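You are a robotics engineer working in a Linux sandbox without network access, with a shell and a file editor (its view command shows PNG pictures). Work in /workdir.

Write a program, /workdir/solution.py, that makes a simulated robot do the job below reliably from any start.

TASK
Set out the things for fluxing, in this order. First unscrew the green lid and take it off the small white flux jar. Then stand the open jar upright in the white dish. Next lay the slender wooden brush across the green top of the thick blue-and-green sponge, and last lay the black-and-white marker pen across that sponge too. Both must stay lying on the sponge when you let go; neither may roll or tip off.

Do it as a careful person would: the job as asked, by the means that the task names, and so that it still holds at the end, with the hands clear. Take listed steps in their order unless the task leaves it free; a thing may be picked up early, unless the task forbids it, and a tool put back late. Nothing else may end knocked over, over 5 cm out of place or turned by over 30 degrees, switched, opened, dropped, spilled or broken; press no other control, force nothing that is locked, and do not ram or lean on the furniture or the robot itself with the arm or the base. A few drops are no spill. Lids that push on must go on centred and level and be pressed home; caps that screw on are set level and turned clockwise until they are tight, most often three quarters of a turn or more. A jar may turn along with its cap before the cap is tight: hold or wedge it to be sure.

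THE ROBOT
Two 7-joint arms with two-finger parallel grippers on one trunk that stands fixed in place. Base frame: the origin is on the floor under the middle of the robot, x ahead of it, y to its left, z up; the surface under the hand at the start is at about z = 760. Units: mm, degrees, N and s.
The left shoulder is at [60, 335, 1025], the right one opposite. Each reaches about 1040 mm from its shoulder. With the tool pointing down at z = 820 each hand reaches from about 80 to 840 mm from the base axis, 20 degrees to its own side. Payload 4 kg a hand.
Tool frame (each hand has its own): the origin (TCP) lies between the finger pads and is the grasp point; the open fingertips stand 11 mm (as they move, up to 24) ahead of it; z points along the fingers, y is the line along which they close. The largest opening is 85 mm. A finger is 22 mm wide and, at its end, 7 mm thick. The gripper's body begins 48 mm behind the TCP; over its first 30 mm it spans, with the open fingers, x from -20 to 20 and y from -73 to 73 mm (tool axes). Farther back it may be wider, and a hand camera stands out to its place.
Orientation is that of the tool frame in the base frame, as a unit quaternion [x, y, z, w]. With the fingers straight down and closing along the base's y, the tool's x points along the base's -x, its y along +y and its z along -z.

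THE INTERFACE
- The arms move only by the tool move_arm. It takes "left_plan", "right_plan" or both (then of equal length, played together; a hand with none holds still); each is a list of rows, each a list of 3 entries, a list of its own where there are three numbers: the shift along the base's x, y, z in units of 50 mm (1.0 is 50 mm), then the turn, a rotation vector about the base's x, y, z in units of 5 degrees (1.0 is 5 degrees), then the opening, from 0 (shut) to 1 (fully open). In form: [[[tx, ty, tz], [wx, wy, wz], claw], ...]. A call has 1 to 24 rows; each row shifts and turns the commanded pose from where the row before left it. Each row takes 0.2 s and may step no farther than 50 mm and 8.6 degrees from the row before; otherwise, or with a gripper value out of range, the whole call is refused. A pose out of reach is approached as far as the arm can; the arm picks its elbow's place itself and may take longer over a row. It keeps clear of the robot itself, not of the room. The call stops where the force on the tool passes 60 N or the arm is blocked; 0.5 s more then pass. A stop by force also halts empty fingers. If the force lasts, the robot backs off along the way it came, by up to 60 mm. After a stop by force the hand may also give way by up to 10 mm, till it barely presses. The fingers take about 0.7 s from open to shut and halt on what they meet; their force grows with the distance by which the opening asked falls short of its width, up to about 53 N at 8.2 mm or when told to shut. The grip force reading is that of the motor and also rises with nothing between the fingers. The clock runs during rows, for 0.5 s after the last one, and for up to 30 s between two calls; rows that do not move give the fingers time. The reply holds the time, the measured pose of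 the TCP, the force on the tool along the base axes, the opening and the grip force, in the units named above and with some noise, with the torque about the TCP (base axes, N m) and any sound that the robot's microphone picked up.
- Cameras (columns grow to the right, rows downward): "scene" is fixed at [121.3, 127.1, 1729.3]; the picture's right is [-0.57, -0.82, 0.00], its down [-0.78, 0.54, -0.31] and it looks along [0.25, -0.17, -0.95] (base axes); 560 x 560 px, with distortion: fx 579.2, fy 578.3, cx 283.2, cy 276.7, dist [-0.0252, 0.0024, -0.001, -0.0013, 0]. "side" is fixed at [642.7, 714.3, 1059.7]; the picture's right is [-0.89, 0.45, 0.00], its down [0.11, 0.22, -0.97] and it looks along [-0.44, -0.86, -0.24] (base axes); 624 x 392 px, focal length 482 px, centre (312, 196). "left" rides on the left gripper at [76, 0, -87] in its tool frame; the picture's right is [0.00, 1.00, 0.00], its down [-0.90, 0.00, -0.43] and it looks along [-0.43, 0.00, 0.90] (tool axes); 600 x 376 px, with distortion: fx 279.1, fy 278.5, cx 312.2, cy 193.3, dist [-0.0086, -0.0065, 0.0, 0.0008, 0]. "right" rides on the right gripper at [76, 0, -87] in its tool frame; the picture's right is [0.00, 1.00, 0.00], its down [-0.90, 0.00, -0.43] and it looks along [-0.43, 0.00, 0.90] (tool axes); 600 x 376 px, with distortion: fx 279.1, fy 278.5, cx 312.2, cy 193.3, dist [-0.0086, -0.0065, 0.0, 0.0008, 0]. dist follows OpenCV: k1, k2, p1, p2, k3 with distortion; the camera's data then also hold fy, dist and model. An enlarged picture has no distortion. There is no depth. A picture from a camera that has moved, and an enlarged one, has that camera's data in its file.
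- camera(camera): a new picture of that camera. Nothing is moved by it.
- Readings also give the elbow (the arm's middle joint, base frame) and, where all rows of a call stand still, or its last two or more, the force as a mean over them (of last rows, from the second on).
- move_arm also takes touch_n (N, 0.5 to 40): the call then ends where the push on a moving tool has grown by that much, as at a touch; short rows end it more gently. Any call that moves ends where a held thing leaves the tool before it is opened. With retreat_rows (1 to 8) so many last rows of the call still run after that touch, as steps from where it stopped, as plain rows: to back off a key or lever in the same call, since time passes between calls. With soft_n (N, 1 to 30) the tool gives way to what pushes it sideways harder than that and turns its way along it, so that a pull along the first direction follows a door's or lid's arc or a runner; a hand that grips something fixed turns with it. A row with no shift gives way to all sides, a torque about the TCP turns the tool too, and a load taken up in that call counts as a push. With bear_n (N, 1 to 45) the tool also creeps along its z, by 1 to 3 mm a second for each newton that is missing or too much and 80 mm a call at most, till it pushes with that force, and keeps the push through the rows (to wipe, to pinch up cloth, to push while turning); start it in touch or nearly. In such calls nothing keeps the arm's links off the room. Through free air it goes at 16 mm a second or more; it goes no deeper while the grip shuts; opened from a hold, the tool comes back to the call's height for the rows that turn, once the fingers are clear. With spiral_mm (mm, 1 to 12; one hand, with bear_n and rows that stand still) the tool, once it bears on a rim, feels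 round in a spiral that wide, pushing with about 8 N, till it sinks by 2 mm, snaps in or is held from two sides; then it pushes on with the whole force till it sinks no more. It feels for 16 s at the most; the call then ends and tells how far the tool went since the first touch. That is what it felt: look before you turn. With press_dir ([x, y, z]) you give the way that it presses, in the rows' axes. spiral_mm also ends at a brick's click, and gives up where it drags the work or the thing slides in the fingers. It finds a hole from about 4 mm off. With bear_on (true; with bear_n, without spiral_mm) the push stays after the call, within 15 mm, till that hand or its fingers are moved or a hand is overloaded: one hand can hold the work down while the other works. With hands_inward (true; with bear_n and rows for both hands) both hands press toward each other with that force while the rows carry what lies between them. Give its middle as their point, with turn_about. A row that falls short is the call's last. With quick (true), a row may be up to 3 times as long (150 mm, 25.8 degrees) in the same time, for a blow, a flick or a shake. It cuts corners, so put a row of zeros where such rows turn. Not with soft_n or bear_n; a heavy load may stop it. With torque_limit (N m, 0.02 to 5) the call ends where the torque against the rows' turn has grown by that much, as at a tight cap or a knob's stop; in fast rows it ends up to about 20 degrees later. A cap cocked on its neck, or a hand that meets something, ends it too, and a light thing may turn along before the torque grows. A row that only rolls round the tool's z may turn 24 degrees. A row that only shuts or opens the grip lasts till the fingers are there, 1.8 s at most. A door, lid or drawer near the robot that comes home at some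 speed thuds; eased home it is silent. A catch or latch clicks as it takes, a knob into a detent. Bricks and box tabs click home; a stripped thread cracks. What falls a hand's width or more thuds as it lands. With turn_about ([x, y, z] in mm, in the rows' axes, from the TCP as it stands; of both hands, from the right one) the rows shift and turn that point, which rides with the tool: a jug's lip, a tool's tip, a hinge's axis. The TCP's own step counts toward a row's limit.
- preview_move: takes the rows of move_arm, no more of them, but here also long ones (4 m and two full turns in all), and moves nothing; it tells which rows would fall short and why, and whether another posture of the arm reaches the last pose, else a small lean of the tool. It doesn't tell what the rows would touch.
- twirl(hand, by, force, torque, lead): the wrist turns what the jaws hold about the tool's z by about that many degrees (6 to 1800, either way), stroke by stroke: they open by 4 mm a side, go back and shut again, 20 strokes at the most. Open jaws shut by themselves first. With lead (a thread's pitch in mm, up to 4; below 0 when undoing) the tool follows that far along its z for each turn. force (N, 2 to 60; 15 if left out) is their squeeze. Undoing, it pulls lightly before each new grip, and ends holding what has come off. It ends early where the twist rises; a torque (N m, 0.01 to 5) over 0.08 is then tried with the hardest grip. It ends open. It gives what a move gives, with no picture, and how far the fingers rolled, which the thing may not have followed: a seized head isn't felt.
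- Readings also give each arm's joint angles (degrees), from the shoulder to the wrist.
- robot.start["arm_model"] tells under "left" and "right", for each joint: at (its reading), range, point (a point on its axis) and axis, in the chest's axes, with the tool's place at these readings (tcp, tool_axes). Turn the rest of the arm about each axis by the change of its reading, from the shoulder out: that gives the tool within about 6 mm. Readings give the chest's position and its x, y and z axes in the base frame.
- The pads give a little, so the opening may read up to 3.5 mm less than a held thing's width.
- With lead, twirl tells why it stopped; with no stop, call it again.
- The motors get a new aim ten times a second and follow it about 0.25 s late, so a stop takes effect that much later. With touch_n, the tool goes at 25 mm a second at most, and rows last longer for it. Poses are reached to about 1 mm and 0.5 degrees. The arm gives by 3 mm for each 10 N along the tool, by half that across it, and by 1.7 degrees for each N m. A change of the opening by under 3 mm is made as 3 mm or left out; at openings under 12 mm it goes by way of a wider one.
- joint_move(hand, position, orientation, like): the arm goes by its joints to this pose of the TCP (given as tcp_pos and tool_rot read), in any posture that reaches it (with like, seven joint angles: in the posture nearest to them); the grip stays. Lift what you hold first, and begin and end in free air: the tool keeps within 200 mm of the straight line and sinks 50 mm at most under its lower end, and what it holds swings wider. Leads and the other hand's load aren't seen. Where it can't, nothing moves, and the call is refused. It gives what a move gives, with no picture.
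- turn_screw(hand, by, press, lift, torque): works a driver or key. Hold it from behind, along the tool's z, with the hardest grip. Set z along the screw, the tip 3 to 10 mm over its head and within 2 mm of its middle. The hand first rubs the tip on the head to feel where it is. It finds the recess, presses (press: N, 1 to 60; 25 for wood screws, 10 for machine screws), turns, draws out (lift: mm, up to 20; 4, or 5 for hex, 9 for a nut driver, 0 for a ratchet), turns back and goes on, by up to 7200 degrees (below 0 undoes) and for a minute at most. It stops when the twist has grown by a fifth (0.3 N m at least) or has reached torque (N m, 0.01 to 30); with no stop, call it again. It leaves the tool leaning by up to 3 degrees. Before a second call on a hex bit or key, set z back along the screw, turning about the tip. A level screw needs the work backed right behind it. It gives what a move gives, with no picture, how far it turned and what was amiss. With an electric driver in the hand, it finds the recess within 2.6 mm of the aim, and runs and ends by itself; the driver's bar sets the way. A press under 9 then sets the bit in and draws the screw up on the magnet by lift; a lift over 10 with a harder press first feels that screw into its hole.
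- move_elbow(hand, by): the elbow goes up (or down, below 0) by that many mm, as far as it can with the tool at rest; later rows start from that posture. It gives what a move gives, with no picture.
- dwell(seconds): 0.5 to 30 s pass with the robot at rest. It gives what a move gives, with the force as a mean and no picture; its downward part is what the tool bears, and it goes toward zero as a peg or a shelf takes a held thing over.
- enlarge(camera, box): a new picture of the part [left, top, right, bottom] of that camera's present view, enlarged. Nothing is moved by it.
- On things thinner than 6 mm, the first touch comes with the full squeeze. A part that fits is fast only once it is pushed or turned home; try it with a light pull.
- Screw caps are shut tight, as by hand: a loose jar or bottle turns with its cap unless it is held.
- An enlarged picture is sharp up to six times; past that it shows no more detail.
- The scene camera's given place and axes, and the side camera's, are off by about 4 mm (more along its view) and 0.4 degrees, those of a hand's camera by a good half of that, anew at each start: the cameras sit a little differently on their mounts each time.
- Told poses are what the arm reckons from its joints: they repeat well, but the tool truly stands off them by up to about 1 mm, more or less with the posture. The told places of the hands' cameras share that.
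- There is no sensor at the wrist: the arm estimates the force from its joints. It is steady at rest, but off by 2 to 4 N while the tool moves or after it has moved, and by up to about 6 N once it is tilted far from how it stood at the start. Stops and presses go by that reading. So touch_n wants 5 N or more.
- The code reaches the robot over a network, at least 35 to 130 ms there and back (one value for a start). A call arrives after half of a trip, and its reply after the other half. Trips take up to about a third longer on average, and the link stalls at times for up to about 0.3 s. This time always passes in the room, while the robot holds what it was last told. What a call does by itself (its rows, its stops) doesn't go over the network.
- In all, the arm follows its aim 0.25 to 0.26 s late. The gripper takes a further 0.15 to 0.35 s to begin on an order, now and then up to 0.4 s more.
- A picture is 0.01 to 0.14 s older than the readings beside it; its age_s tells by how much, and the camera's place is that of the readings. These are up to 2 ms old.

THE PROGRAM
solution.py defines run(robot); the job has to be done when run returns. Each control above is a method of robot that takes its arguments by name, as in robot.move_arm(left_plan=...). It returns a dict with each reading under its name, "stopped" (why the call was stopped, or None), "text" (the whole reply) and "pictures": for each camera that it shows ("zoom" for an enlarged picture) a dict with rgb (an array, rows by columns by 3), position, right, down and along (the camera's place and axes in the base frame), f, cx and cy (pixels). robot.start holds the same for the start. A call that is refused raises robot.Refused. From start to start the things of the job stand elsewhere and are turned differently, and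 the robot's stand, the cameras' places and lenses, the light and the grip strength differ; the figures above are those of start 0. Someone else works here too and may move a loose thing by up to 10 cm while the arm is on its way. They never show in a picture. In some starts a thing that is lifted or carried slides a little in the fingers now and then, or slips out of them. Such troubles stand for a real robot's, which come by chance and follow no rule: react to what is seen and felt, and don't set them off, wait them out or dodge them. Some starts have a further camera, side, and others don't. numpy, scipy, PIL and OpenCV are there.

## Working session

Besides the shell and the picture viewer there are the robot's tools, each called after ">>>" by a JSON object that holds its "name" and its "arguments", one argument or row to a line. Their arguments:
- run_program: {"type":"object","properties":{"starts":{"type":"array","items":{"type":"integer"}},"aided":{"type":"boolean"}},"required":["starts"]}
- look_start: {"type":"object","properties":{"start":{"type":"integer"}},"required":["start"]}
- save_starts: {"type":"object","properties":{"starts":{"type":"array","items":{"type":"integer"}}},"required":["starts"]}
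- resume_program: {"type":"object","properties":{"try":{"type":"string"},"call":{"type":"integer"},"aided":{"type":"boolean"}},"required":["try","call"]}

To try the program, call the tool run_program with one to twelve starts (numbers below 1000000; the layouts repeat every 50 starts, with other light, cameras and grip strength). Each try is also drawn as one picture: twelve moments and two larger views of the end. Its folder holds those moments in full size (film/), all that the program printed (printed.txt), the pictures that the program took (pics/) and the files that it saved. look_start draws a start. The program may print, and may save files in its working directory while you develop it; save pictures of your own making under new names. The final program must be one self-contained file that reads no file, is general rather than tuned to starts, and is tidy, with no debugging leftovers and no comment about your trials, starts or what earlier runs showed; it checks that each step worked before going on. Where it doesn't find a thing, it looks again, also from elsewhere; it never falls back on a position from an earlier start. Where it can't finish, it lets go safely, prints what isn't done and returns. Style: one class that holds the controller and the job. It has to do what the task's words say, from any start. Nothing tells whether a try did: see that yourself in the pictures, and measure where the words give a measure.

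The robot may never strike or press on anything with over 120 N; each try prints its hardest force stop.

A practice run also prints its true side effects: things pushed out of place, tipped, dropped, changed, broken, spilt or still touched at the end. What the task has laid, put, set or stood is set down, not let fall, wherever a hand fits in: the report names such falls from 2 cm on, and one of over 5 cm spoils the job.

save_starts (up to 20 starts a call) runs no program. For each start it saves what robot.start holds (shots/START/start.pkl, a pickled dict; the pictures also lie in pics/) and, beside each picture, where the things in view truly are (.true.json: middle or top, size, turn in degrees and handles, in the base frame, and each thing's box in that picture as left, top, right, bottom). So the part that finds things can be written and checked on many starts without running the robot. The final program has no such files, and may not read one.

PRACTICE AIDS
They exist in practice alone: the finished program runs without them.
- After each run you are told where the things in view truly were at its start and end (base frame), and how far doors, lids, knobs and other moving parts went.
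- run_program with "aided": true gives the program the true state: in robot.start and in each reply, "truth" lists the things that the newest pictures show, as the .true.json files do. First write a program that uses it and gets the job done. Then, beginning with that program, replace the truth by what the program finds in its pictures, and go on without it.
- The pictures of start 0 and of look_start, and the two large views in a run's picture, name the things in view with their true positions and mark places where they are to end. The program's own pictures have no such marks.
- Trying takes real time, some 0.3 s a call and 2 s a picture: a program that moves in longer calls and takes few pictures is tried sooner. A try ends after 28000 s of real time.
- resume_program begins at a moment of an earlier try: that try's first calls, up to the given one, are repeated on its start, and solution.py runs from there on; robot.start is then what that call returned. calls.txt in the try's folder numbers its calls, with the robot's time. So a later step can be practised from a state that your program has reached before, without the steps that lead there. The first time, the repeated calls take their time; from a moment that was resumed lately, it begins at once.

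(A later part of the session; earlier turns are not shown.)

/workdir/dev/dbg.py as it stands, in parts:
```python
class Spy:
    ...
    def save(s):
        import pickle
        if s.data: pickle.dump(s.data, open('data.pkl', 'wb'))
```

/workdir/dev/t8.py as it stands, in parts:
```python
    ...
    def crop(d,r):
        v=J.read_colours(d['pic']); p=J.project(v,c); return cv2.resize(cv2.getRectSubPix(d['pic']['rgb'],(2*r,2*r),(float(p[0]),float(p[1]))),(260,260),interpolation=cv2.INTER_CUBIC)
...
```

View /tmp/ends025.png

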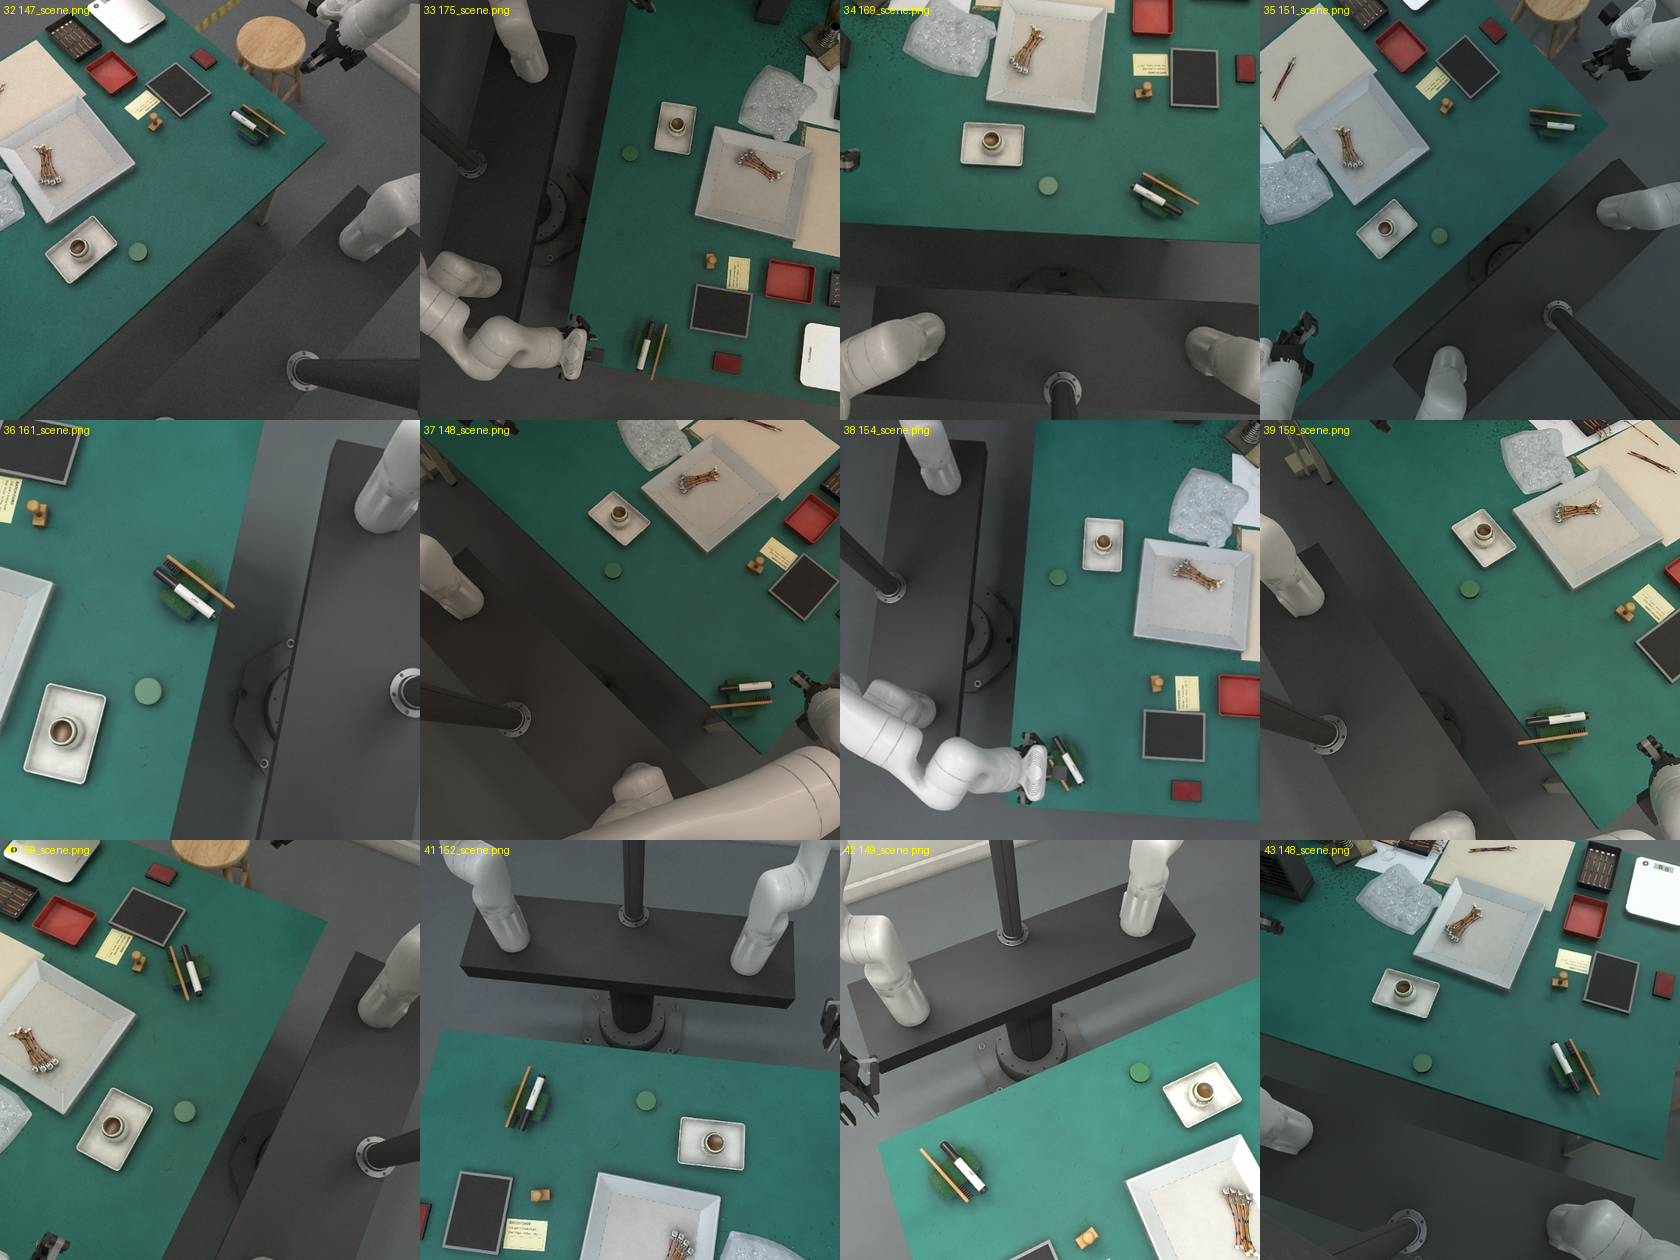

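```bash
cd /workdir; sed -n 1,400p solution.py
```

```text
"""Open the flux jar, stand it in the dish, and lay the brush and the marker across the sponge.

Lengths are in mm and angles in degrees, in the robot's base frame. A hand's orientation is
given as a heading (the side on which its camera rides) and a pitch (90 points straight down).
A thing's pose is [x, y, z, yaw, tilt], where z is the level that it rests on.
"""
from types import SimpleNamespace

import cv2
import numpy as np
from scipy.ndimage import map_coordinates
from scipy.optimize import minimize
from scipy.spatial.transform import Rotation

BENCH = 760.0
SIDE = {"left": 1.0, "right": -1.0}
UP = np.array([0.0, 0.0, 1.0])
PARKED_JOINTS = [-25.0, -8.0, 0.0, 119.0, -14.0, 48.0, 33.0]

# The part by which each thing is recognised: its colour, the colour of the ground in a ring around it,
# the least score to believe, and its shape. That is a stack of rounded rectangles (height, half length,
# half width, corner radius), centred `at` along the thing or turned into the pose `lean`.
THINGS = {
    "shut jar": dict(colour="green", ground="bench", ring=(3, 10), least=0.75, at=0.0,
                     stack=[(29, 23.5, 23.5, 23.5), (46, 23.5, 23.5, 23.5)]),
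    "open jar": dict(colour="flux", ground="white", ring=(0.5, 2.7), least=0.38, at=0.0, stack=[(43, 18, 18, 18)]),
    "tipped jar": dict(colour="pale", ground="bench", ring=(3, 10), least=0.75, at=0.0, lean=(-8.7, 0, 29.7, 180, 104),
                       stack=[(0, 25, 25, 25), (4, 28, 28, 28), (14, 28, 28, 28), (43, 21, 21, 21)]),
    "dish": dict(colour="white", ground="bench", ring=(3, 10), least=0.38, at=0.0,
                 stack=[(1, 71, 48.5, 7), (20, 75, 52.5, 8)]),
    "sponge": dict(colour="green", ground="bench", ring=(3, 10), least=0.38, at=0.0,
                   stack=[(23, 47, 31.3, 6), (32, 47, 31.3, 6)]),
    "brush": dict(colour="wood", ground="either", ring=(3, 10), least=0.38, at=0.0,
                  stack=[(1, 75, 3.2, 1), (12, 75, 3.2, 1)]),
    "marker": dict(colour="white", ground="either", ring=(3, 10), least=0.38, at=-20.5,
                   stack=[(3, 39, 5.8, 1), (9, 39, 8.3, 1), (15, 39, 5.8, 1)]),
}
JAR_BODY = [(0, 28, 28, 28), (29, 28, 28, 28)]
DISH_RIM = np.array([75.0, 52.5])
# Each thing's support, the height of that, the thing's middle, and how far off centre that may lie.
GOALS = {
    "open jar": dict(support="dish", height=4.0, middle=0.0, bounds=(12.0, 12.0)),
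    "brush": dict(support="sponge", height=32.0, middle=8.0, bounds=(38.0, 22.0)),
    "marker": dict(support="sponge", height=32.0, middle=8.0, bounds=(38.0, 22.0)),
}
# Each stick's width in the fingers (least, usual, most), and the place along it to grip.
STICKS = {
    "brush": dict(widths=(3.0, 7.0, 15.0), grip=8.0),
    "marker": dict(widths=(12.0, 17.0, 22.0), grip=3.0),
}
# The low-lying outline of the hand that holds the jar: distance back from the jar, and half width.
HOLDER_OUTLINE = np.array([(0, 42), (20, 52), (40, 60), (65, 64), (65, 20), (85, 30), (105, 20), (125, 20), (145, 20)])
LID_PIVOT = 21.3  # from the TCP to the fingertips that pinch the lid
ROOMY = np.array([380.0, 330.0])  # near here the left hand looks for room to set the jar down
CARRY = 64.0  # how high things are carried over the bench
VANTAGES = [(420.0, 180.0), (420.0, -150.0), (620.0, 100.0), (620.0, -300.0), (450.0, -450.0), (500.0, 400.0)]
ROUNDS = 20  # tries at all the steps together
CELL = 2.5  # spacing of the map of the bench
GRID = np.stack(np.meshgrid(np.arange(130.0, 850.0, CELL), np.arange(-720.0, 620.0, CELL), indexing="ij"), -1)


class FluxingJob:
    """Controller, vision and job."""

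    def __init__(self, robot):
        self.robot = robot
        self.now = robot.start
        self.hands = {}
        for hand in SIDE:
            winding = SIDE[hand] * self.now[hand + "_joint angles"][6]
            self.hands[hand] = SimpleNamespace(heading=-winding, claw=1.0, load=None)
            self.adopt(hand)
        self.views, self.seen, self.doubts = [], {}, {name: [] for name in THINGS}
        self.mat = self.clutter = self.overview = None
        self.lid_turned = False

    # ------------------------------------------------------------------ controller

    @staticmethod
    def unit(heading):
        return np.array([np.cos(np.radians(heading)), np.sin(np.radians(heading)), 0.0])

    @staticmethod
    def wrap(angle, period=360.0):
        return (angle + period / 2) % period - period / 2

    @staticmethod
    def facing(heading, pitch):
        return Rotation.from_euler("ZYZ", [heading, 90.0 + pitch, 180.0], degrees=True)

    def tcp(self, hand):
        return np.array(self.now[hand + "_tcp_pos"], float)

    def turn(self, hand):
        return Rotation.from_quat(self.now[hand + "_tool_rot"])

    def width(self, hand):
        return self.now[hand + "_grip_width"]

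    def adopt(self, hand):
        """Takes the measured pose of a hand as its commanded one."""
        state = self.hands[hand]
        state.position, state.turn = self.tcp(hand), self.turn(hand)
        x, y, z = state.turn.as_matrix().T
        state.heading += self.wrap(np.degrees(np.arctan2(y[0], -y[1])) - state.heading)
        state.pitch = np.degrees(np.arctan2(-z[2], x[2]))

    def plan(self, hand, position, heading, pitch, step, pivot=0.0):
        """Rows that take the point `pivot` mm ahead of the TCP straight to a position."""
        state = self.hands[hand]
        start = state.position + state.turn.apply([0.0, 0.0, pivot])
        lean = (state.turn * self.facing(state.heading, state.pitch).inv()).as_rotvec(degrees=True)
        swing = np.hypot(heading - state.heading, pitch - state.pitch) + np.linalg.norm(lean)
        count = int(np.ceil(max(np.linalg.norm(position - start) / step, swing / 7.0, 1.0)))
        rows, last_position, last_turn = [], state.position, state.turn
        for part in np.arange(1, count + 1) / count:
            turn = Rotation.from_rotvec((1 - part) * lean, degrees=True) * self.facing(
                state.heading + part * (heading - state.heading), state.pitch + part * (pitch - state.pitch))
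            place = start + part * (position - start) - turn.apply([0.0, 0.0, pivot])
            rows.append([((place - last_position) / 50).tolist(),
                         ((turn * last_turn.inv()).as_rotvec(degrees=True) / 5).tolist(), state.claw])
            last_position, last_turn = place, turn
        return rows

    def move(self, hand, position, heading=None, pitch=None, step=40.0, pivot=0.0, **options):
        """Moves a hand in a straight line; False if something stopped it."""
        state = self.hands[hand]
        heading = state.heading if heading is None else heading
        pitch = state.pitch if pitch is None else pitch
        rows = self.plan(hand, position, heading, pitch, step, pivot)
        for first in range(0, len(rows), 24):
            self.now = self.robot.move_arm(**{hand + "_plan": rows[first:first + 24]}, **options)
            if "left the tool" in (self.now["stopped"] or "") or (state.load and self.width(hand) < 2.0):
                self.adopt(hand)
                raise RuntimeError(f"something slipped out of the {hand} hand")
            if self.now["stopped"]:
                self.adopt(hand)
                return False
        state.heading, state.pitch, state.turn = heading, pitch, self.facing(heading, pitch)
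        state.position = position - state.turn.apply([0.0, 0.0, pivot])
        return True

    def reach(self, hand, position, heading=None, pitch=None, step=40.0):
        """Moves a hand through free air and makes sure that it arrives."""
        state = self.hands[hand]
        heading = state.heading if heading is None else heading
        pitch = state.pitch if pitch is None else pitch
        for _ in range(3):
            if not self.move(hand, position, heading, pitch, step):
                raise RuntimeError(f"the {hand} hand was stopped: {self.now['stopped']}")
            twist = np.degrees((self.turn(hand) * state.turn.inv()).magnitude())
            if np.linalg.norm(self.tcp(hand) - position) < 2.5 and twist < 1.5:
                return
            self.adopt(hand)
        raise RuntimeError(f"the {hand} hand cannot reach {np.round(position)}")

    def feel(self, hand, position, step=3.0, force=6.0):
        """Moves slowly and stops at a touch; True if the hand got all the way."""
        return self.move(hand, position, step=step, touch_n=force)

    def grip(self, hand, opening):
        state = self.hands[hand]
        state.claw = min(opening / 85.0, 1.0)
        self.now = self.robot.move_arm(**{hand + "_plan": [[[0, 0, 0], [0, 0, 0], state.claw]]})

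    def rise(self, hand, height):
        state = self.hands[hand]
        if state.position[2] < height:
            self.move(hand, np.array([*state.position[:2], height]), step=20.0)

    def park(self, hand):
        """Lifts a hand to its own side, into the posture from which all its moves begin."""
        state, place = self.hands[hand], np.array([400.0, SIDE[hand] * 430.0, 1050.0])
        if np.linalg.norm(self.tcp(hand) - place) < 5.0 and abs(state.heading) < 5.0:
            return
        self.rise(hand, BENCH + 160.0)
        try:
            self.now = self.robot.joint_move(hand=hand, position=place.tolist(), like=PARKED_JOINTS,
                                             orientation=self.facing(0.0, 65.0).as_quat().tolist())
            state.heading = 0.0
            self.adopt(hand)
        except self.robot.Refused:
            self.reach(hand, place, 0.0, 65.0)

    # ------------------------------------------------------------------ vision

    @staticmethod
    def read_colours(picture):
        """Turns a picture into maps (0 to 1) of the colours that matter, judged against the bench mat."""
        image = cv2.GaussianBlur(picture["rgb"].astype(np.float32), (0, 0), 0.7) + 1.0
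        r, g, b = np.moveaxis(image, 2, 0)
        mat = (g > 1.5 * r) & (g < 1.35 * b) & (b < 1.2 * g) & (g > 30)
        level = np.median(g[mat]) if mat.sum() > 500 else np.median(g)
        if mat.sum() > 500:
            b = b * np.median(g[mat] / b[mat]) / 1.105

        def ramp(value, low, high):
            return np.clip((value - low) / (high - low), 0.0, 1.0)

        cool, yellow = (g - r) / (g + 0.1 * level), (g - b) / (g + 0.1 * level)
        green = ramp(yellow - 0.2 * cool, 0.02, 0.13) * ramp(cool, 0.06, 0.16)
        bench = ramp(cool, 0.15, 0.32) * ramp(yellow, -0.15, -0.03) * (1.0 - green)
        white = ramp(np.minimum(r, b) / level, 0.85, 1.6) * ramp(cool, 0.28, 0.16)
        maps = dict(
            green=green, bench=bench, either=green + bench, white=white,
            pale=ramp(np.maximum(r, g) / level, 0.3, 0.6) * ramp(cool, 0.32, 0.15) * (1.0 - green),
            flux=ramp(cool, 0.0, -0.12) * (1.0 - white),
            wood=ramp((r - b) / level, -0.05, 0.6) * ramp(yellow, 0.12, 0.26),
            black=ramp(cool, 0.32, 0.15) * ramp(np.maximum(r, g) / level, 1.1, 0.6))
        return SimpleNamespace(picture=picture, maps=maps, sums={k: m.cumsum(1, float) for k, m in maps.items()})

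    @staticmethod
    def project(view, points):
        """Pixels of points in the base frame."""
        p = view.picture
        rays = points - p["position"]
        depth = np.maximum(rays @ p["along"], 1.0)
        x, y = np.clip(rays @ p["right"] / depth, -1.5, 1.5), np.clip(rays @ p["down"] / depth, -1.5, 1.5)
        k1, k2, p1, p2, k3 = p.get("dist", np.zeros(5))
        r2 = x * x + y * y
        scale = 1.0 + r2 * (k1 + r2 * (k2 + r2 * k3))
        x, y = (x * scale + 2 * p1 * x * y + p2 * (r2 + 2 * x * x),
                y * scale + 2 * p2 * x * y + p1 * (r2 + 2 * y * y))
        return np.stack([p["cx"] - 0.5 + p["f"] * x, p["cy"] - 0.5 + p.get("fy", p["f"]) * y], -1)

    def plan_view(self, view, colour, height):
        """A colour map as it falls on GRID in a level plane."""
        pixels = self.project(view, np.dstack([GRID, np.full(GRID.shape[:2], height)]))
        return cv2.remap(view.maps[colour].astype(np.float32), pixels.astype(np.float32), None, cv2.INTER_LINEAR)

    @staticmethod
    def solid(stack, at=0.0, aside=0.0, grow=0.0):
        """Corner points of a stack of rounded rectangles, in the thing's own axes."""
        angles = np.radians(np.arange(7.5, 360.0, 15.0))
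        ring = np.column_stack([np.cos(angles), np.sin(angles)])
        return np.vstack([np.column_stack([np.sign(ring) * [length - radius, width - radius] + [at, aside]
                                           + ring * (radius + grow), np.full(len(ring), height)])
                          for height, length, width, radius in stack])

    @staticmethod
    def placed(points, pose):
        """Points of a thing in the base frame."""
        yaw, tilt = np.radians(pose[3:5])
        along = np.array([np.cos(yaw) * np.cos(tilt), np.sin(yaw) * np.cos(tilt), np.sin(tilt)])
        across = np.array([-np.sin(yaw), np.cos(yaw), 0.0])
        up = np.array([-np.cos(yaw) * np.sin(tilt), -np.sin(yaw) * np.sin(tilt), np.cos(tilt)])
        return pose[:3] + points @ np.array([along, across, up])

    def shape(self, name, grow=0.0):
        thing = THINGS[name]
        points = self.solid(thing["stack"], thing["at"], grow=grow)
        return self.placed(points, np.array(thing["lean"])) if "lean" in thing else points

    def tally(self, view, points, pose, *colours):
        """Area of a solid's silhouette and the amount of each colour in it, summed along its outline."""
        pixels = self.project(view, self.placed(points, pose))
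        hull = pixels[cv2.convexHull(pixels.astype(np.float32), returnPoints=False)[:, 0]]
        edges = np.roll(hull, -1, 0) - hull
        pieces = np.ceil(np.linalg.norm(edges, axis=1) / 1.5 + 1e-9).astype(int)
        steps = np.repeat(edges / pieces[:, None], pieces, 0)
        u, v = (hull[0] + steps.cumsum(0) - steps / 2).T
        rise = steps[:, 1] * np.sign(u @ steps[:, 1])
        seen = rise * ((v > -0.5) & (v < view.picture["rgb"].shape[0] - 0.5))
        return np.array([max(u @ rise, 1e-6)] + [
            map_coordinates(view.sums[c], [v, u - 0.5], order=1, mode="nearest") @ seen for c in colours])

    def share(self, view, points, pose, colour):
        area, amount = self.tally(view, points, pose, colour)
        return amount / area

    def fit(self, view, name, guess):
        """Shifts and turns a thing's silhouette from a guess onto its colour; the brush's may also widen."""
        thing, points = THINGS[name], self.shape(name)
        moves = np.eye(6)[{"shut jar": [0, 1], "open jar": [0, 1], "brush": [0, 1, 3, 5]}.get(name, [0, 1, 3])]

        def misfit(shift):
            *change, spread = shift @ moves
            outline = points * [1.0, 1.0 + min(abs(spread) / 4.0, 1.2), 1.0]
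            area, own, ground = self.tally(view, outline, guess + change, thing["colour"], thing["ground"])
            return 0.3 * area + 0.7 * ground - 1.3 * own

        shift = np.zeros(len(moves))
        for reach in (4.0, 1.0):
            simplex = np.vstack([shift, shift + reach * np.eye(len(moves))])
            shift = minimize(misfit, shift, method="Nelder-Mead",
                             options=dict(initial_simplex=simplex, xatol=0.1, fatol=np.inf, maxfev=200)).x
        return self.judge(view, name, guess + (shift @ moves)[:5])

    def judge(self, view, name, pose):
        """How well a thing shows at a pose: its colour should fill its outline and end there."""
        thing = THINGS[name]
        inner, edge, outer = (self.tally(view, self.shape(name, grow), pose, thing["colour"], thing["ground"])
                              for grow in (0.0, *thing["ring"]))
        cover, bare = inner[1:] / inner[0]
        spill, clear = (outer - edge)[1:] / max(outer[0] - edge[0], 1e-6)
        return SimpleNamespace(pose=pose, score=cover - spill - 0.5 * bare, bare=bare, clear=clear)

    def has_body(self, view, pose):
        """Whether the jar's body shows beneath something that looks like its lid."""
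        lid = THINGS["shut jar"]["stack"]
        area, ground = (self.tally(view, self.solid(lid + JAR_BODY), pose, "either")
                        - self.tally(view, self.solid(lid), pose, "either"))
        return ground < 0.7 * area

    def dark_end_first(self, view, name, pose):
        """Turns the pose of the marker or brush so that its yaw points to the cap or the bristles."""
        middle = self.placed(np.array([THINGS[name]["at"], 0.0, 0.0]), pose)
        other = np.array([*(2 * middle - pose[:3]), pose[3] + 180.0, -pose[4]])
        if name == "marker":
            patches = [(1.0, 46, 0, 6), (-0.5, 46, 19, 5), (-0.5, 46, -19, 5)]
        else:
            patches = [(1.0, 55, 9, 5), (1.0, 55, -9, 5), (-1.0, 55, 25, 5), (-1.0, 55, -25, 5)]

        def darkness(candidate):
            return sum(weight * self.share(view, self.solid([(9, 16, half, 1)], at, aside), candidate, "black")
                       for weight, at, aside, half in patches)

        return max((pose, other), key=darkness)

    def search(self, view, name, level=BENCH):
        """The likeliest places of a thing anywhere in a view, the best first."""
        thing = THINGS[name]
        height, length, width, radius = max(thing["stack"], key=lambda layer: (layer[2], layer[0]))
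        plan = self.plan_view(view, thing["colour"], level + height)
        span = np.arange(-36, 37) * CELL
        offsets = np.stack(np.meshgrid(span, span, indexing="ij"), -1)
        yaws = [0.0] if length == width else np.arange(0.0, 180.0, 6.0)
        responses = []
        for yaw in yaws:
            local = np.abs(np.dstack([offsets @ self.unit(yaw)[:2], offsets @ self.unit(yaw + 90)[:2]]))
            corner = local - [length - radius, width - radius]
            outside = np.linalg.norm(np.maximum(corner, 0), axis=2) - radius
            body, ring = outside < 1.5, (outside > 6) & (outside < 14)
            kernel = (body / body.sum() - ring / ring.sum()).astype(np.float32)
            responses.append(cv2.filter2D(plan, -1, kernel, borderType=cv2.BORDER_CONSTANT))
        response, turn = np.max(responses, 0), np.argmax(responses, 0)
        found = []
        while len(found) < 4 and response.max() > 0.2:
            cell = np.unravel_index(response.argmax(), response.shape)
            yaw = yaws[turn[cell]]
            guess = np.array([*(GRID[cell] - thing["at"] * self.unit(yaw)[:2]), level, yaw, 0.0])
            found.append(self.identify(view, name, guess))
            response[np.linalg.norm(GRID - GRID[cell], axis=2) < 45] = 0
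        return sorted(found, key=lambda sight: -sight.score)

    def identify(self, view, name, guess):
        """Fits a thing near a guess and finds which way round it lies."""
        turns = np.arange(0.0, 360.0, 45.0) if name == "tipped jar" else [0.0]
        sight = max((self.fit(view, name, guess + [0, 0, 0, turn, 0]) for turn in turns), key=lambda fit: fit.score)
        if name in STICKS:
            sight.pose = self.dark_end_first(view, name, sight.pose)
        return sight

    # ------------------------------------------------------------------ finding things

    def look(self, camera):
        return self.read_colours(self.robot.camera(camera=camera)["pictures"][camera])

    def survey(self):
        """Parks both hands, looks over the bench and maps where it is bare."""
        for hand in SIDE:
            self.park(hand)
        self.views, self.seen = [self.look(camera) for camera in ("scene", "left", "right")], {}
        self.overview = self.views[0]
        bare = (self.plan_view(self.overview, "bench", BENCH) > 0.5).astype(np.uint8)
        count, patches, sizes, _ = cv2.connectedComponentsWithStats(cv2.erode(bare, np.ones((3, 3), np.uint8)))
        if count < 2:
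            raise RuntimeError("the bench is not to be seen")
        largest = 1 + sizes[1:, cv2.CC_STAT_AREA].argmax()
        outline = cv2.convexHull(cv2.findNonZero((patches == largest).astype(np.uint8)))
        self.mat = cv2.fillConvexPoly(np.zeros_like(bare), outline, 1)
        self.clutter = cv2.morphologyEx(self.mat & (1 - bare), cv2.MORPH_OPEN, np.ones((2, 2), np.uint8))

    def peer(self, point):
        """Adds a closer view of a point from the nearer hand."""
        hand = "left" if point[1] > 50.0 else "right"
        self.move(hand, np.array([point[0] - 100.0, point[1], BENCH + 170.0]), 0.0, 65.0)
        self.views.append(self.look(hand))
        self.park(hand)

    def doubted(self, name, pose):
        """How often a closer look has failed to show a thing at a place."""
        return sum(np.linalg.norm((pose - other)[:2]) < 25.0 for other in self.doubts[name])

    def plausible(self, view, name, pose):
        """The shut jar has a body beneath its lid, and the open one only tips over on the dish's rim."""
        if name == "shut jar":
            return self.has_body(view, pose)
        return name != "tipped jar" or np.linalg.norm(self.local(pose, self.where("dish"))) < 220.0

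    def best(self, views, name):
        """The pose of the most convincing sight of a thing in some views, or None."""
        def merit(sight):
            return sight.score * sight.clear * 0.5 ** (self.doubted(name, sight.pose) // 2)

        least = THINGS[name]["least"]
        sights = [sight for view in views for sight in self.search(view, name)
                  if sight.score > least and merit(sight) > 0.6 * least and self.plausible(view, name, sight.pose)]
        return max(sights, key=merit).pose if sights else None
```

```bash
cd /workdir; sed -n 400,780p solution.py
```

```text
    def find(self, *names):
        """Searches for a thing in any of its guises, from elsewhere too if need be; returns the guise seen."""
        for vantage in [None] + VANTAGES:
            if vantage:
                self.peer(vantage)
            for name in names:
                pose = self.best(self.views[-1:] if vantage else self.views, name)
                if pose is not None:
                    self.seen[name] = pose
                    return name
        for name in names:
            self.doubts[name].clear()
        raise RuntimeError(f"the {names[0]} is not to be seen")

    def where(self, name):
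        if name not in self.seen:
            self.find(name)
        return self.seen[name]

    def spot(self, view, name):
        """Finds a thing again in a new view, first where it was; returns how far off it was."""
        before = self.seen.pop(name)
        sight = self.fit(view, name, before)
        pose = sight.pose if sight.score > 0.3 and sight.bare < 0.15 else self.best([view], name)
        if pose is None:
            self.doubts[name].append(before)
            raise RuntimeError(f"the {name} is no longer where it was")
        self.seen[name] = pose
        return np.linalg.norm((pose - before)[:2]) + abs(self.wrap(pose[3] - before[3], 180.0))

    def local(self, point, pose):
        """A point along and across a thing."""
        return (point[:3] - pose[:3]) @ np.array([self.unit(pose[3]), self.unit(pose[3] + 90.0)]).T

    def resting(self, name):
        """Where on its support a thing lies, as the newest view that shows it there has it, or None."""
        goal = GOALS[name]
        for view in reversed(self.views):
            support = self.fit(view, goal["support"], self.where(goal["support"]))
            if support.score < 0.3:
                continue
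            for sight in self.search(view, name, BENCH + goal["height"]):
                place = self.local(self.placed(np.array([goal["middle"], 0.0, 0.0]), sight.pose), support.pose)
                askew = abs(self.wrap(sight.pose[3] - support.pose[3] - 90.0, 180.0)) if name in STICKS else 0.0
                if sight.score > 0.4 and all(abs(place) < goal["bounds"]) and askew < 13.0:
                    self.seen[name] = sight.pose
                    return place
        return None

    def in_place(self, name):
        """Whether a thing is on its support; takes a closer look before saying that it is not."""
        if self.resting(name) is not None:
            return True
        self.peer(self.where(GOALS[name]["support"]))
        return self.resting(name) is not None

    def bare_spot(self, near, radius, allowed=True):
        """A spot on the bench with a radius of room around it, as near to a point as may be."""
        room = cv2.distanceTransform(self.mat & (1 - self.clutter), cv2.DIST_L2, 5) * CELL
        cost = np.linalg.norm(GRID - near[:2], axis=2) + 8.0 * np.maximum(radius - room, 0.0)
        cell = np.unravel_index(np.where(allowed, cost, np.inf).argmin(), cost.shape)
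        return np.array([*GRID[cell], BENCH])

    # ------------------------------------------------------------------ picking up and setting down

    def handy(self, hand, pose, heading):
        """Of the two headings that grip alike, the nearer one, unless it leaves the wrist little play."""
        outward = np.degrees(np.arctan2(pose[1] - SIDE[hand] * 335.0, pose[0] - 60.0))
        nearer = heading + 180.0 * np.round((self.hands[hand].heading - heading) / 180.0)
        return nearer if abs(nearer - outward) < 100.0 else outward + self.wrap(heading - outward, 180.0)

    def close_in(self, hand, name, stance, lifts, tolerance=3.0):
        """Brings a hand down over its stance at a thing in stages, looking again at each of them.

        `stance` gives the hand's position, heading and pitch for a pose of the thing.
        """
        stage = 0
        for _ in range(len(lifts) + 6):
            position, heading, pitch = stance(self.where(name))
            if stage == 0:
                self.rise(hand, position[2] + lifts[0] - 1.0)
            self.reach(hand, position + lifts[stage] * UP, heading, pitch, step=20.0 if stage else 35.0)
            view = self.look(hand)
            shift = self.spot(view, name)
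            if stage == 0:
                self.overview = view
            if shift > 20.0:
                stage = 0
            elif stage < len(lifts) - 1:
                stage += 1
            elif shift < tolerance:
                position, heading, pitch = stance(self.seen[name])
                self.reach(hand, position + lifts[stage] * UP, heading, pitch)
                return position
            else:
                tolerance += 2.0
        raise RuntimeError(f"the {name} does not stay in place")

    def pick(self, hand, name, stance, lifts, widths):
        """Grips a thing from above, and notes as the load how high the TCP is over its underside."""
        self.grip(hand, widths[1] + 22.0)
        self.lower(hand, self.close_in(hand, name, stance, lifts))
        self.grip(hand, 0.0)
        if not widths[0] < self.width(hand) < widths[2]:
            raise RuntimeError(f"the {hand} hand missed the {name}")
        self.hands[hand].load = (self.seen[name][:3] - self.tcp(hand)) @ self.turn(hand).apply(UP)
        self.doubts[name].clear()

    def lower(self, hand, position):
        """Goes down by feel; a touch well short of the aim is tested once more."""
        if not self.feel(hand, position) and self.tcp(hand)[2] > position[2] + 8.0:
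            self.feel(hand, position)

    def release(self, hand):
        self.grip(hand, max(self.width(hand) + 12.0, 15.0))
        self.hands[hand].load = None

    def deliver(self, hand, support, stance, lift):
        """Carries the load over its support and sets it down there."""
        self.lower(hand, self.close_in(hand, support, stance, (lift,), 4.0))
        if self.spot(self.look(hand), support) > 15.0:
            raise RuntimeError(f"the {support} has moved")
        self.release(hand)

    def put_down(self, hand, spot, heading=None, pitch=None):
        """Carries the load over its neighbours to a spot on the bench and sets it down there."""
        position = spot + self.hands[hand].load * UP
        self.rise(hand, position[2] + CARRY - 1.0)
        self.reach(hand, position + CARRY * UP, heading, pitch, step=25.0)
        self.move(hand, position + 20.0 * UP, step=15.0)
        self.lower(hand, position - 4.0 * UP)
        self.release(hand)

    def let_go(self):
        """Sets down what a hand still carries, and opens the fingers that are shut."""
        for hand in ("right", "left"):
            state = self.hands[hand]
            if state.load:
                self.grip(hand, 0.0)
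                if self.width(hand) > 2.0:
                    self.put_down(hand, self.bare_spot(self.tcp(hand), 90.0))
            if state.claw == 0.0:
                self.release(hand)

    # ------------------------------------------------------------------ the jar

    def pick_jar(self, name, heading=0.0):
        self.pick("left", name, lambda jar: (jar[:3] + 54.0 * UP, heading, 90.0), (80.0, 18.0), (37.0, 44.0, 58.0))

    def right_jar(self):
        """Takes the jar that lies on its side, turns its mouth up and stands it on the bench."""
        def stance(jar):
            heading = self.wrap(jar[3] + 40.0) - 40.0
            return jar[:3] + 27.5 * UP - self.facing(heading, 113.0).apply(10.0 * UP), heading, 113.0

        self.pick("left", "tipped jar", stance, (85.0,), (48.0, 56.0, 59.0))
        self.hands["left"].load = 23.0
        self.put_down("left", self.bare_spot(ROOMY, 110.0), -85.0, 23.0)

    def holder_stance(self, jar, heading):
        return jar[:3] - 11.0 * self.unit(heading) + 19.0 * UP, heading, 23.0

    def holder_heading(self):
        """The heading from which the left hand has room to lie low and hold the jar, or None."""
        jar = self.where("shut jar")
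        clutter = GRID[self.clutter > 0] - self.fit(self.views[0], "shut jar", jar).pose[:2]
        clutter = clutter[np.linalg.norm(clutter, axis=1) > 46.0]
        outline = np.vstack([HOLDER_OUTLINE, HOLDER_OUTLINE * [1, -1]])

        def room(heading):
            points = outline @ np.array([-self.unit(heading)[:2], self.unit(heading + 90.0)[:2]])
            return np.linalg.norm(points[:, None] - clutter, axis=2).min(initial=10.0)

        headings = [heading for heading in np.arange(-150.0, -44.0, 5.0) if room(heading) > 2.5]
        for heading in sorted(headings, key=lambda heading: 0.05 * abs(heading + 85.0) - room(heading)):
            position, _, pitch = self.holder_stance(jar, heading)
            rows = self.plan("left", position + 65.0 * UP, heading, pitch, 40.0) + [[[0, 0, -0.65], [0, 0, 0], 1.0]] * 2
            if "every row is in reach" in self.robot.preview_move(left_plan=rows[:24])["text"]:
                return heading
        return None

    def hold_jar(self, heading):
        """Clamps the jar's body in the left hand; returns where the jar then stands."""
        planned = self.where("shut jar")
        self.grip("left", 67.0)
        position = self.close_in("left", "shut jar", lambda jar: self.holder_stance(jar, heading), (65.0, 48.0))
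        if np.linalg.norm((self.seen["shut jar"] - planned)[:2]) > 25.0:
            raise RuntimeError("the jar has moved")
        if not self.feel("left", position, step=4.0, force=8.0) and self.tcp("left")[2] > position[2] + 2.0:
            raise RuntimeError("the left hand met something on its way down to the jar")
        if self.spot(self.look("left"), "shut jar") > 6.0:
            raise RuntimeError("the jar has moved")
        self.grip("left", 0.0)
        if not 51.0 < self.width("left") < 59.0:
            raise RuntimeError("the left hand missed the jar")
        self.spot(self.look("left"), "shut jar")
        jar, across = self.seen["shut jar"][:3], self.unit(heading + 90.0)
        return jar + across * (across @ (self.tcp("left") - jar))

    def unscrew(self, jar, facing):
        """Turns the lid anticlockwise, stroke by stroke, until it comes up under a light pull."""
        def twist(height, turn, **options):
            return self.move("right", jar + height * UP, facing + turn, pivot=LID_PIVOT, **options)

        twist(52.0, -32.0)
        if not twist(38.0, -32.0, step=3.0, touch_n=8.0):
            raise RuntimeError("the right hand met something on its way down to the lid")
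        for stroke in range(10):
            height = 38.0 + min(0.7 * stroke, 2.8)
            if stroke:
                self.grip("right", 54.0)
                twist(height, -32.0)
            self.grip("right", 0.0)
            if not 43.0 < self.width("right") < 50.0:
                raise RuntimeError("the right hand missed the lid")
            if not twist(height + 0.7, 32.0):
                raise RuntimeError("the lid is stuck")
            if stroke >= 4:
                before = self.tcp("right")[2]
                twist(height + 5.7, 32.0, step=1.5)
                if self.tcp("right")[2] - before > 3.5 and twist(height + 17.0, 32.0, step=2.0, touch_n=8.0):
                    self.hands["right"].load = 25.0
                    return
                twist(height + 0.7, 32.0, step=3.0)
        raise RuntimeError("the lid does not come off")

    def open_jar(self):
        """Holds the jar with the left hand, unscrews the lid with the right and lays it on the bench."""
        if self.lid_turned and self.is_open():
            return
        heading = self.holder_heading()
        if heading is None:
            self.pick_jar("shut jar")
            self.put_down("left", self.bare_spot(ROOMY, 110.0))
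            raise RuntimeError("there was no room to hold the jar")
        jar, ahead = self.hold_jar(heading), self.unit(heading)
        self.grip("right", 54.0)
        self.reach("right", jar + 160.0 * UP + 60.0 * ahead, heading + 180.0, 67.0)
        self.move("right", jar + 60.0 * UP, pivot=LID_PIVOT)
        self.spot(self.look("right"), "shut jar")
        jar += 0.5 * ahead * (ahead @ (self.seen["shut jar"][:3] - jar))
        self.lid_turned = True
        self.unscrew(jar, heading + 180.0)
        self.put_down("right", self.bare_spot(jar + 105.0 * ahead, 60.0, (GRID - jar[:2]) @ ahead[:2] > 85.0))
        self.release("left")

    def is_open(self):
        return self.find("open jar", "tipped jar", "shut jar") != "shut jar"

    def stand_jar(self):
        """Stands the open jar in the middle of the dish.

        If it is right beside the dish and its mouth did not show at a close look, it leans on the rim:
        then the camera goes to the side that it leans to, and the hand turns it upright on the way.
        """
        if "tipped jar" in self.seen:
            self.right_jar()
            raise RuntimeError("the jar had tipped over")
        heading, pitch, jar, dish = 0.0, 90.0, self.where("open jar"), self.where("dish")
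        along, across = self.local(jar, dish) - np.clip(self.local(jar, dish), -DISH_RIM, DISH_RIM)
        if self.doubted("open jar", jar) % 2 and 10.0 < np.hypot(along, across) < 55.0:
            heading, pitch = self.wrap(dish[3] + np.degrees(np.arctan2(across, along)) + 40.0) - 40.0, 55.0
        self.pick_jar("open jar", heading)
        self.deliver("left", "dish", lambda pose: (pose[:3] + self.hands["left"].load * UP, heading, pitch), 30.0)

    # ------------------------------------------------------------------ the brush and the marker

    def gauge(self, name):
        """Finds the height and slope of a stick, which may lean on something, by a look from either side.

        The height is taken on the low side, so that the fingers are sure to reach round the stick.
        """
        axis = np.mean([layer[0] for layer in THINGS[name]["stack"]])
        heading, sights = self.handy("right", self.where(name), self.where(name)[3]), []
        for side in (-55.0, 55.0):
            self.reach("right", self.seen[name][:3] + side * self.unit(heading + 90.0) + 130.0 * UP, heading, 90.0)
            view = self.look("right")
            self.spot(view, name)
            line = self.placed(np.array([[-40.0, 0.0, axis], [40.0, 0.0, axis]]), self.seen[name])
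            sights.append((view.picture["position"], line - view.picture["position"]))
        (other_eye, other_rays), (eye, rays) = sights
        normal = np.cross(*other_rays)
        tail, head = eye + rays * (normal @ (other_eye - eye) / (rays @ normal))[:, None]
        middle, (x, y, z) = (tail + head) / 2 - axis * UP, head - tail
        tilt = np.degrees(np.arctan2(z, np.hypot(x, y)))
        height = middle[2] - BENCH
        if not -15.0 < height < 60.0 or abs(tilt) > 45.0:
            raise RuntimeError(f"the {name} does not stay in place")
        if height > 7.0:
            support = GOALS[name]["height"] if height > 24.0 and abs(tilt) < 6.0 else 0.0
            level = BENCH + max(height - 8.0, support)
            self.seen[name] = np.array([*middle[:2], level, np.degrees(np.arctan2(y, x)), tilt])

    def grip_place(self, name, pose):
        """The place along a stick, near its middle, where both fingers find room beside it."""
        stick = STICKS[name]

        def merit(at):
            ground = "either" if self.placed(np.array([at, 0.0, 0.0]), pose)[2] > BENCH + 27.0 else "bench"
            pads = [self.solid([(0, 13, 7, 1)], at, side * (stick["widths"][1] / 2 + 15.0)) for side in (-1, 1)]
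            room = min(self.share(self.overview, pad, pose, ground) for pad in pads)
            return min(room, 0.85) - 0.004 * abs(at - stick["grip"])

        return max(stick["grip"] + np.arange(-60.0, 49.0, 12.0), key=merit)

    def pick_stick(self, name):
        """Lifts a stick and holds it level; returns how far ahead of its middle the fingers are."""
        def stance(pose):
            heading = self.handy("right", pose, pose[3])
            position = self.placed(np.array([self.grip_place(name, pose), 0.0, 27.0]), pose)
            return position, heading, 90.0 - pose[4] * np.cos(np.radians(heading - pose[3]))

        self.gauge(name)
        self.pick("right", name, stance, (100.0, 32.0), STICKS[name]["widths"])
        state, pose = self.hands["right"], self.seen[name]
        self.reach("right", np.array([*state.position[:2], BENCH + CARRY + state.load]), pitch=90.0, step=20.0)
        return (self.grip_place(name, pose) - GOALS[name]["middle"]) * np.cos(np.radians(state.heading - pose[3]))

    def lay(self, name, lane):
        """Lays a stick across the sponge, `lane` mm along from the sponge's middle."""
        sponge, ahead = self.where("sponge"), self.pick_stick(name)
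        if abs(ahead) > 20.0:
            raise RuntimeError(f"the {name} has to be moved clear before it can be held by its middle")

        def stance(pose):
            heading = self.handy("right", pose, pose[3] + 90.0)
            along = self.unit(sponge[3] + self.wrap(pose[3] - sponge[3], 180.0))
            height = GOALS[name]["height"] + self.hands["right"].load - 1.0
            return pose[:3] + lane * along + ahead * self.unit(heading) + height * UP, heading, 90.0

        self.deliver("right", "sponge", stance, CARRY - GOALS[name]["height"])

    def lay_brush(self):
        """Lays the brush on the bare sponge, on the half that the marker will not have to cross."""
        sponge, marker = self.where("sponge"), self.where("marker")
        body = self.placed(np.outer(np.linspace(-60.0, 60.0, 9), [1.0, 0.0, 0.0]), marker)
        if any(all(abs(self.local(point, sponge)) < [55.0, 40.0]) for point in body):
            self.pick_stick("marker")
            raise RuntimeError("the marker has to be moved out of the brush's way")
        self.lay("brush", np.copysign(20.0, -self.local(marker, sponge)[0]))

    def lay_marker(self):
        taken = self.resting("brush")[0]
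        self.lay("marker", taken / 2 - np.copysign(26.0, taken))

    # ------------------------------------------------------------------ the job

    def run(self):
        """Works through the steps in order; each round goes back to the first one that does not hold."""
        steps = [
            ("take the lid off the jar", self.open_jar, self.is_open),
            ("stand the jar in the dish", self.stand_jar, lambda: self.in_place("open jar")),
            ("lay the brush on the sponge", self.lay_brush, lambda: self.in_place("brush")),
            ("lay the marker on the sponge", self.lay_marker, lambda: self.in_place("marker")),
        ]
        done = 0
        for rounds_left in range(ROUNDS, -1, -1):
            try:
                self.let_go()
                self.survey()
                done = next((index for index in range(done) if not steps[index][2]()), done)
                if done == len(steps):
                    print("All done.")
                    return
                if rounds_left:
                    steps[done][1]()
                    done += 1
            except (RuntimeError, self.robot.Refused) as trouble:
                print("Setback:", trouble)
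        print("Not done or not confirmed:", "; ".join(title for title, _, _ in steps[min(done, len(steps) - 1):]))


def run(robot):
    FluxingJob(robot).run()
```

```bash
cd /workdir; python3 - <<'E'
from PIL import Image, ImageDraw
import glob
runs=['024_start20','024_start24','024_start26','025_start34','024_start28','025_start33','024_start30','024_start31']
S=250
n=max(len(glob.glob(f'runs/{r}/pics/*_scene.png')) for r in runs)
W=Image.new('RGB',(n*S,len(runs)*S))
for j,r in enumerate(runs):
    fs=sorted(glob.glob(f'runs/{r}/pics/*_scene.png'))
    for i,f in enumerate(fs):
        im=Image.open(f).convert('RGB').resize((S,S),Image.LANCZOS)
        ImageDraw.Draw(im).text((4,4),r[-2:]+' '+f.split('/')[-1][:3],fill=(255,255,0))
        W.paste(im,(i*S,j*S))
print(W.size)
W.crop((0,0,W.width,4*S)).save('/tmp/slipsA.png'); W.crop((0,4*S,W.width,8*S)).save('/tmp/slipsB.png')
E
```

```text
(1750, 2000)
```

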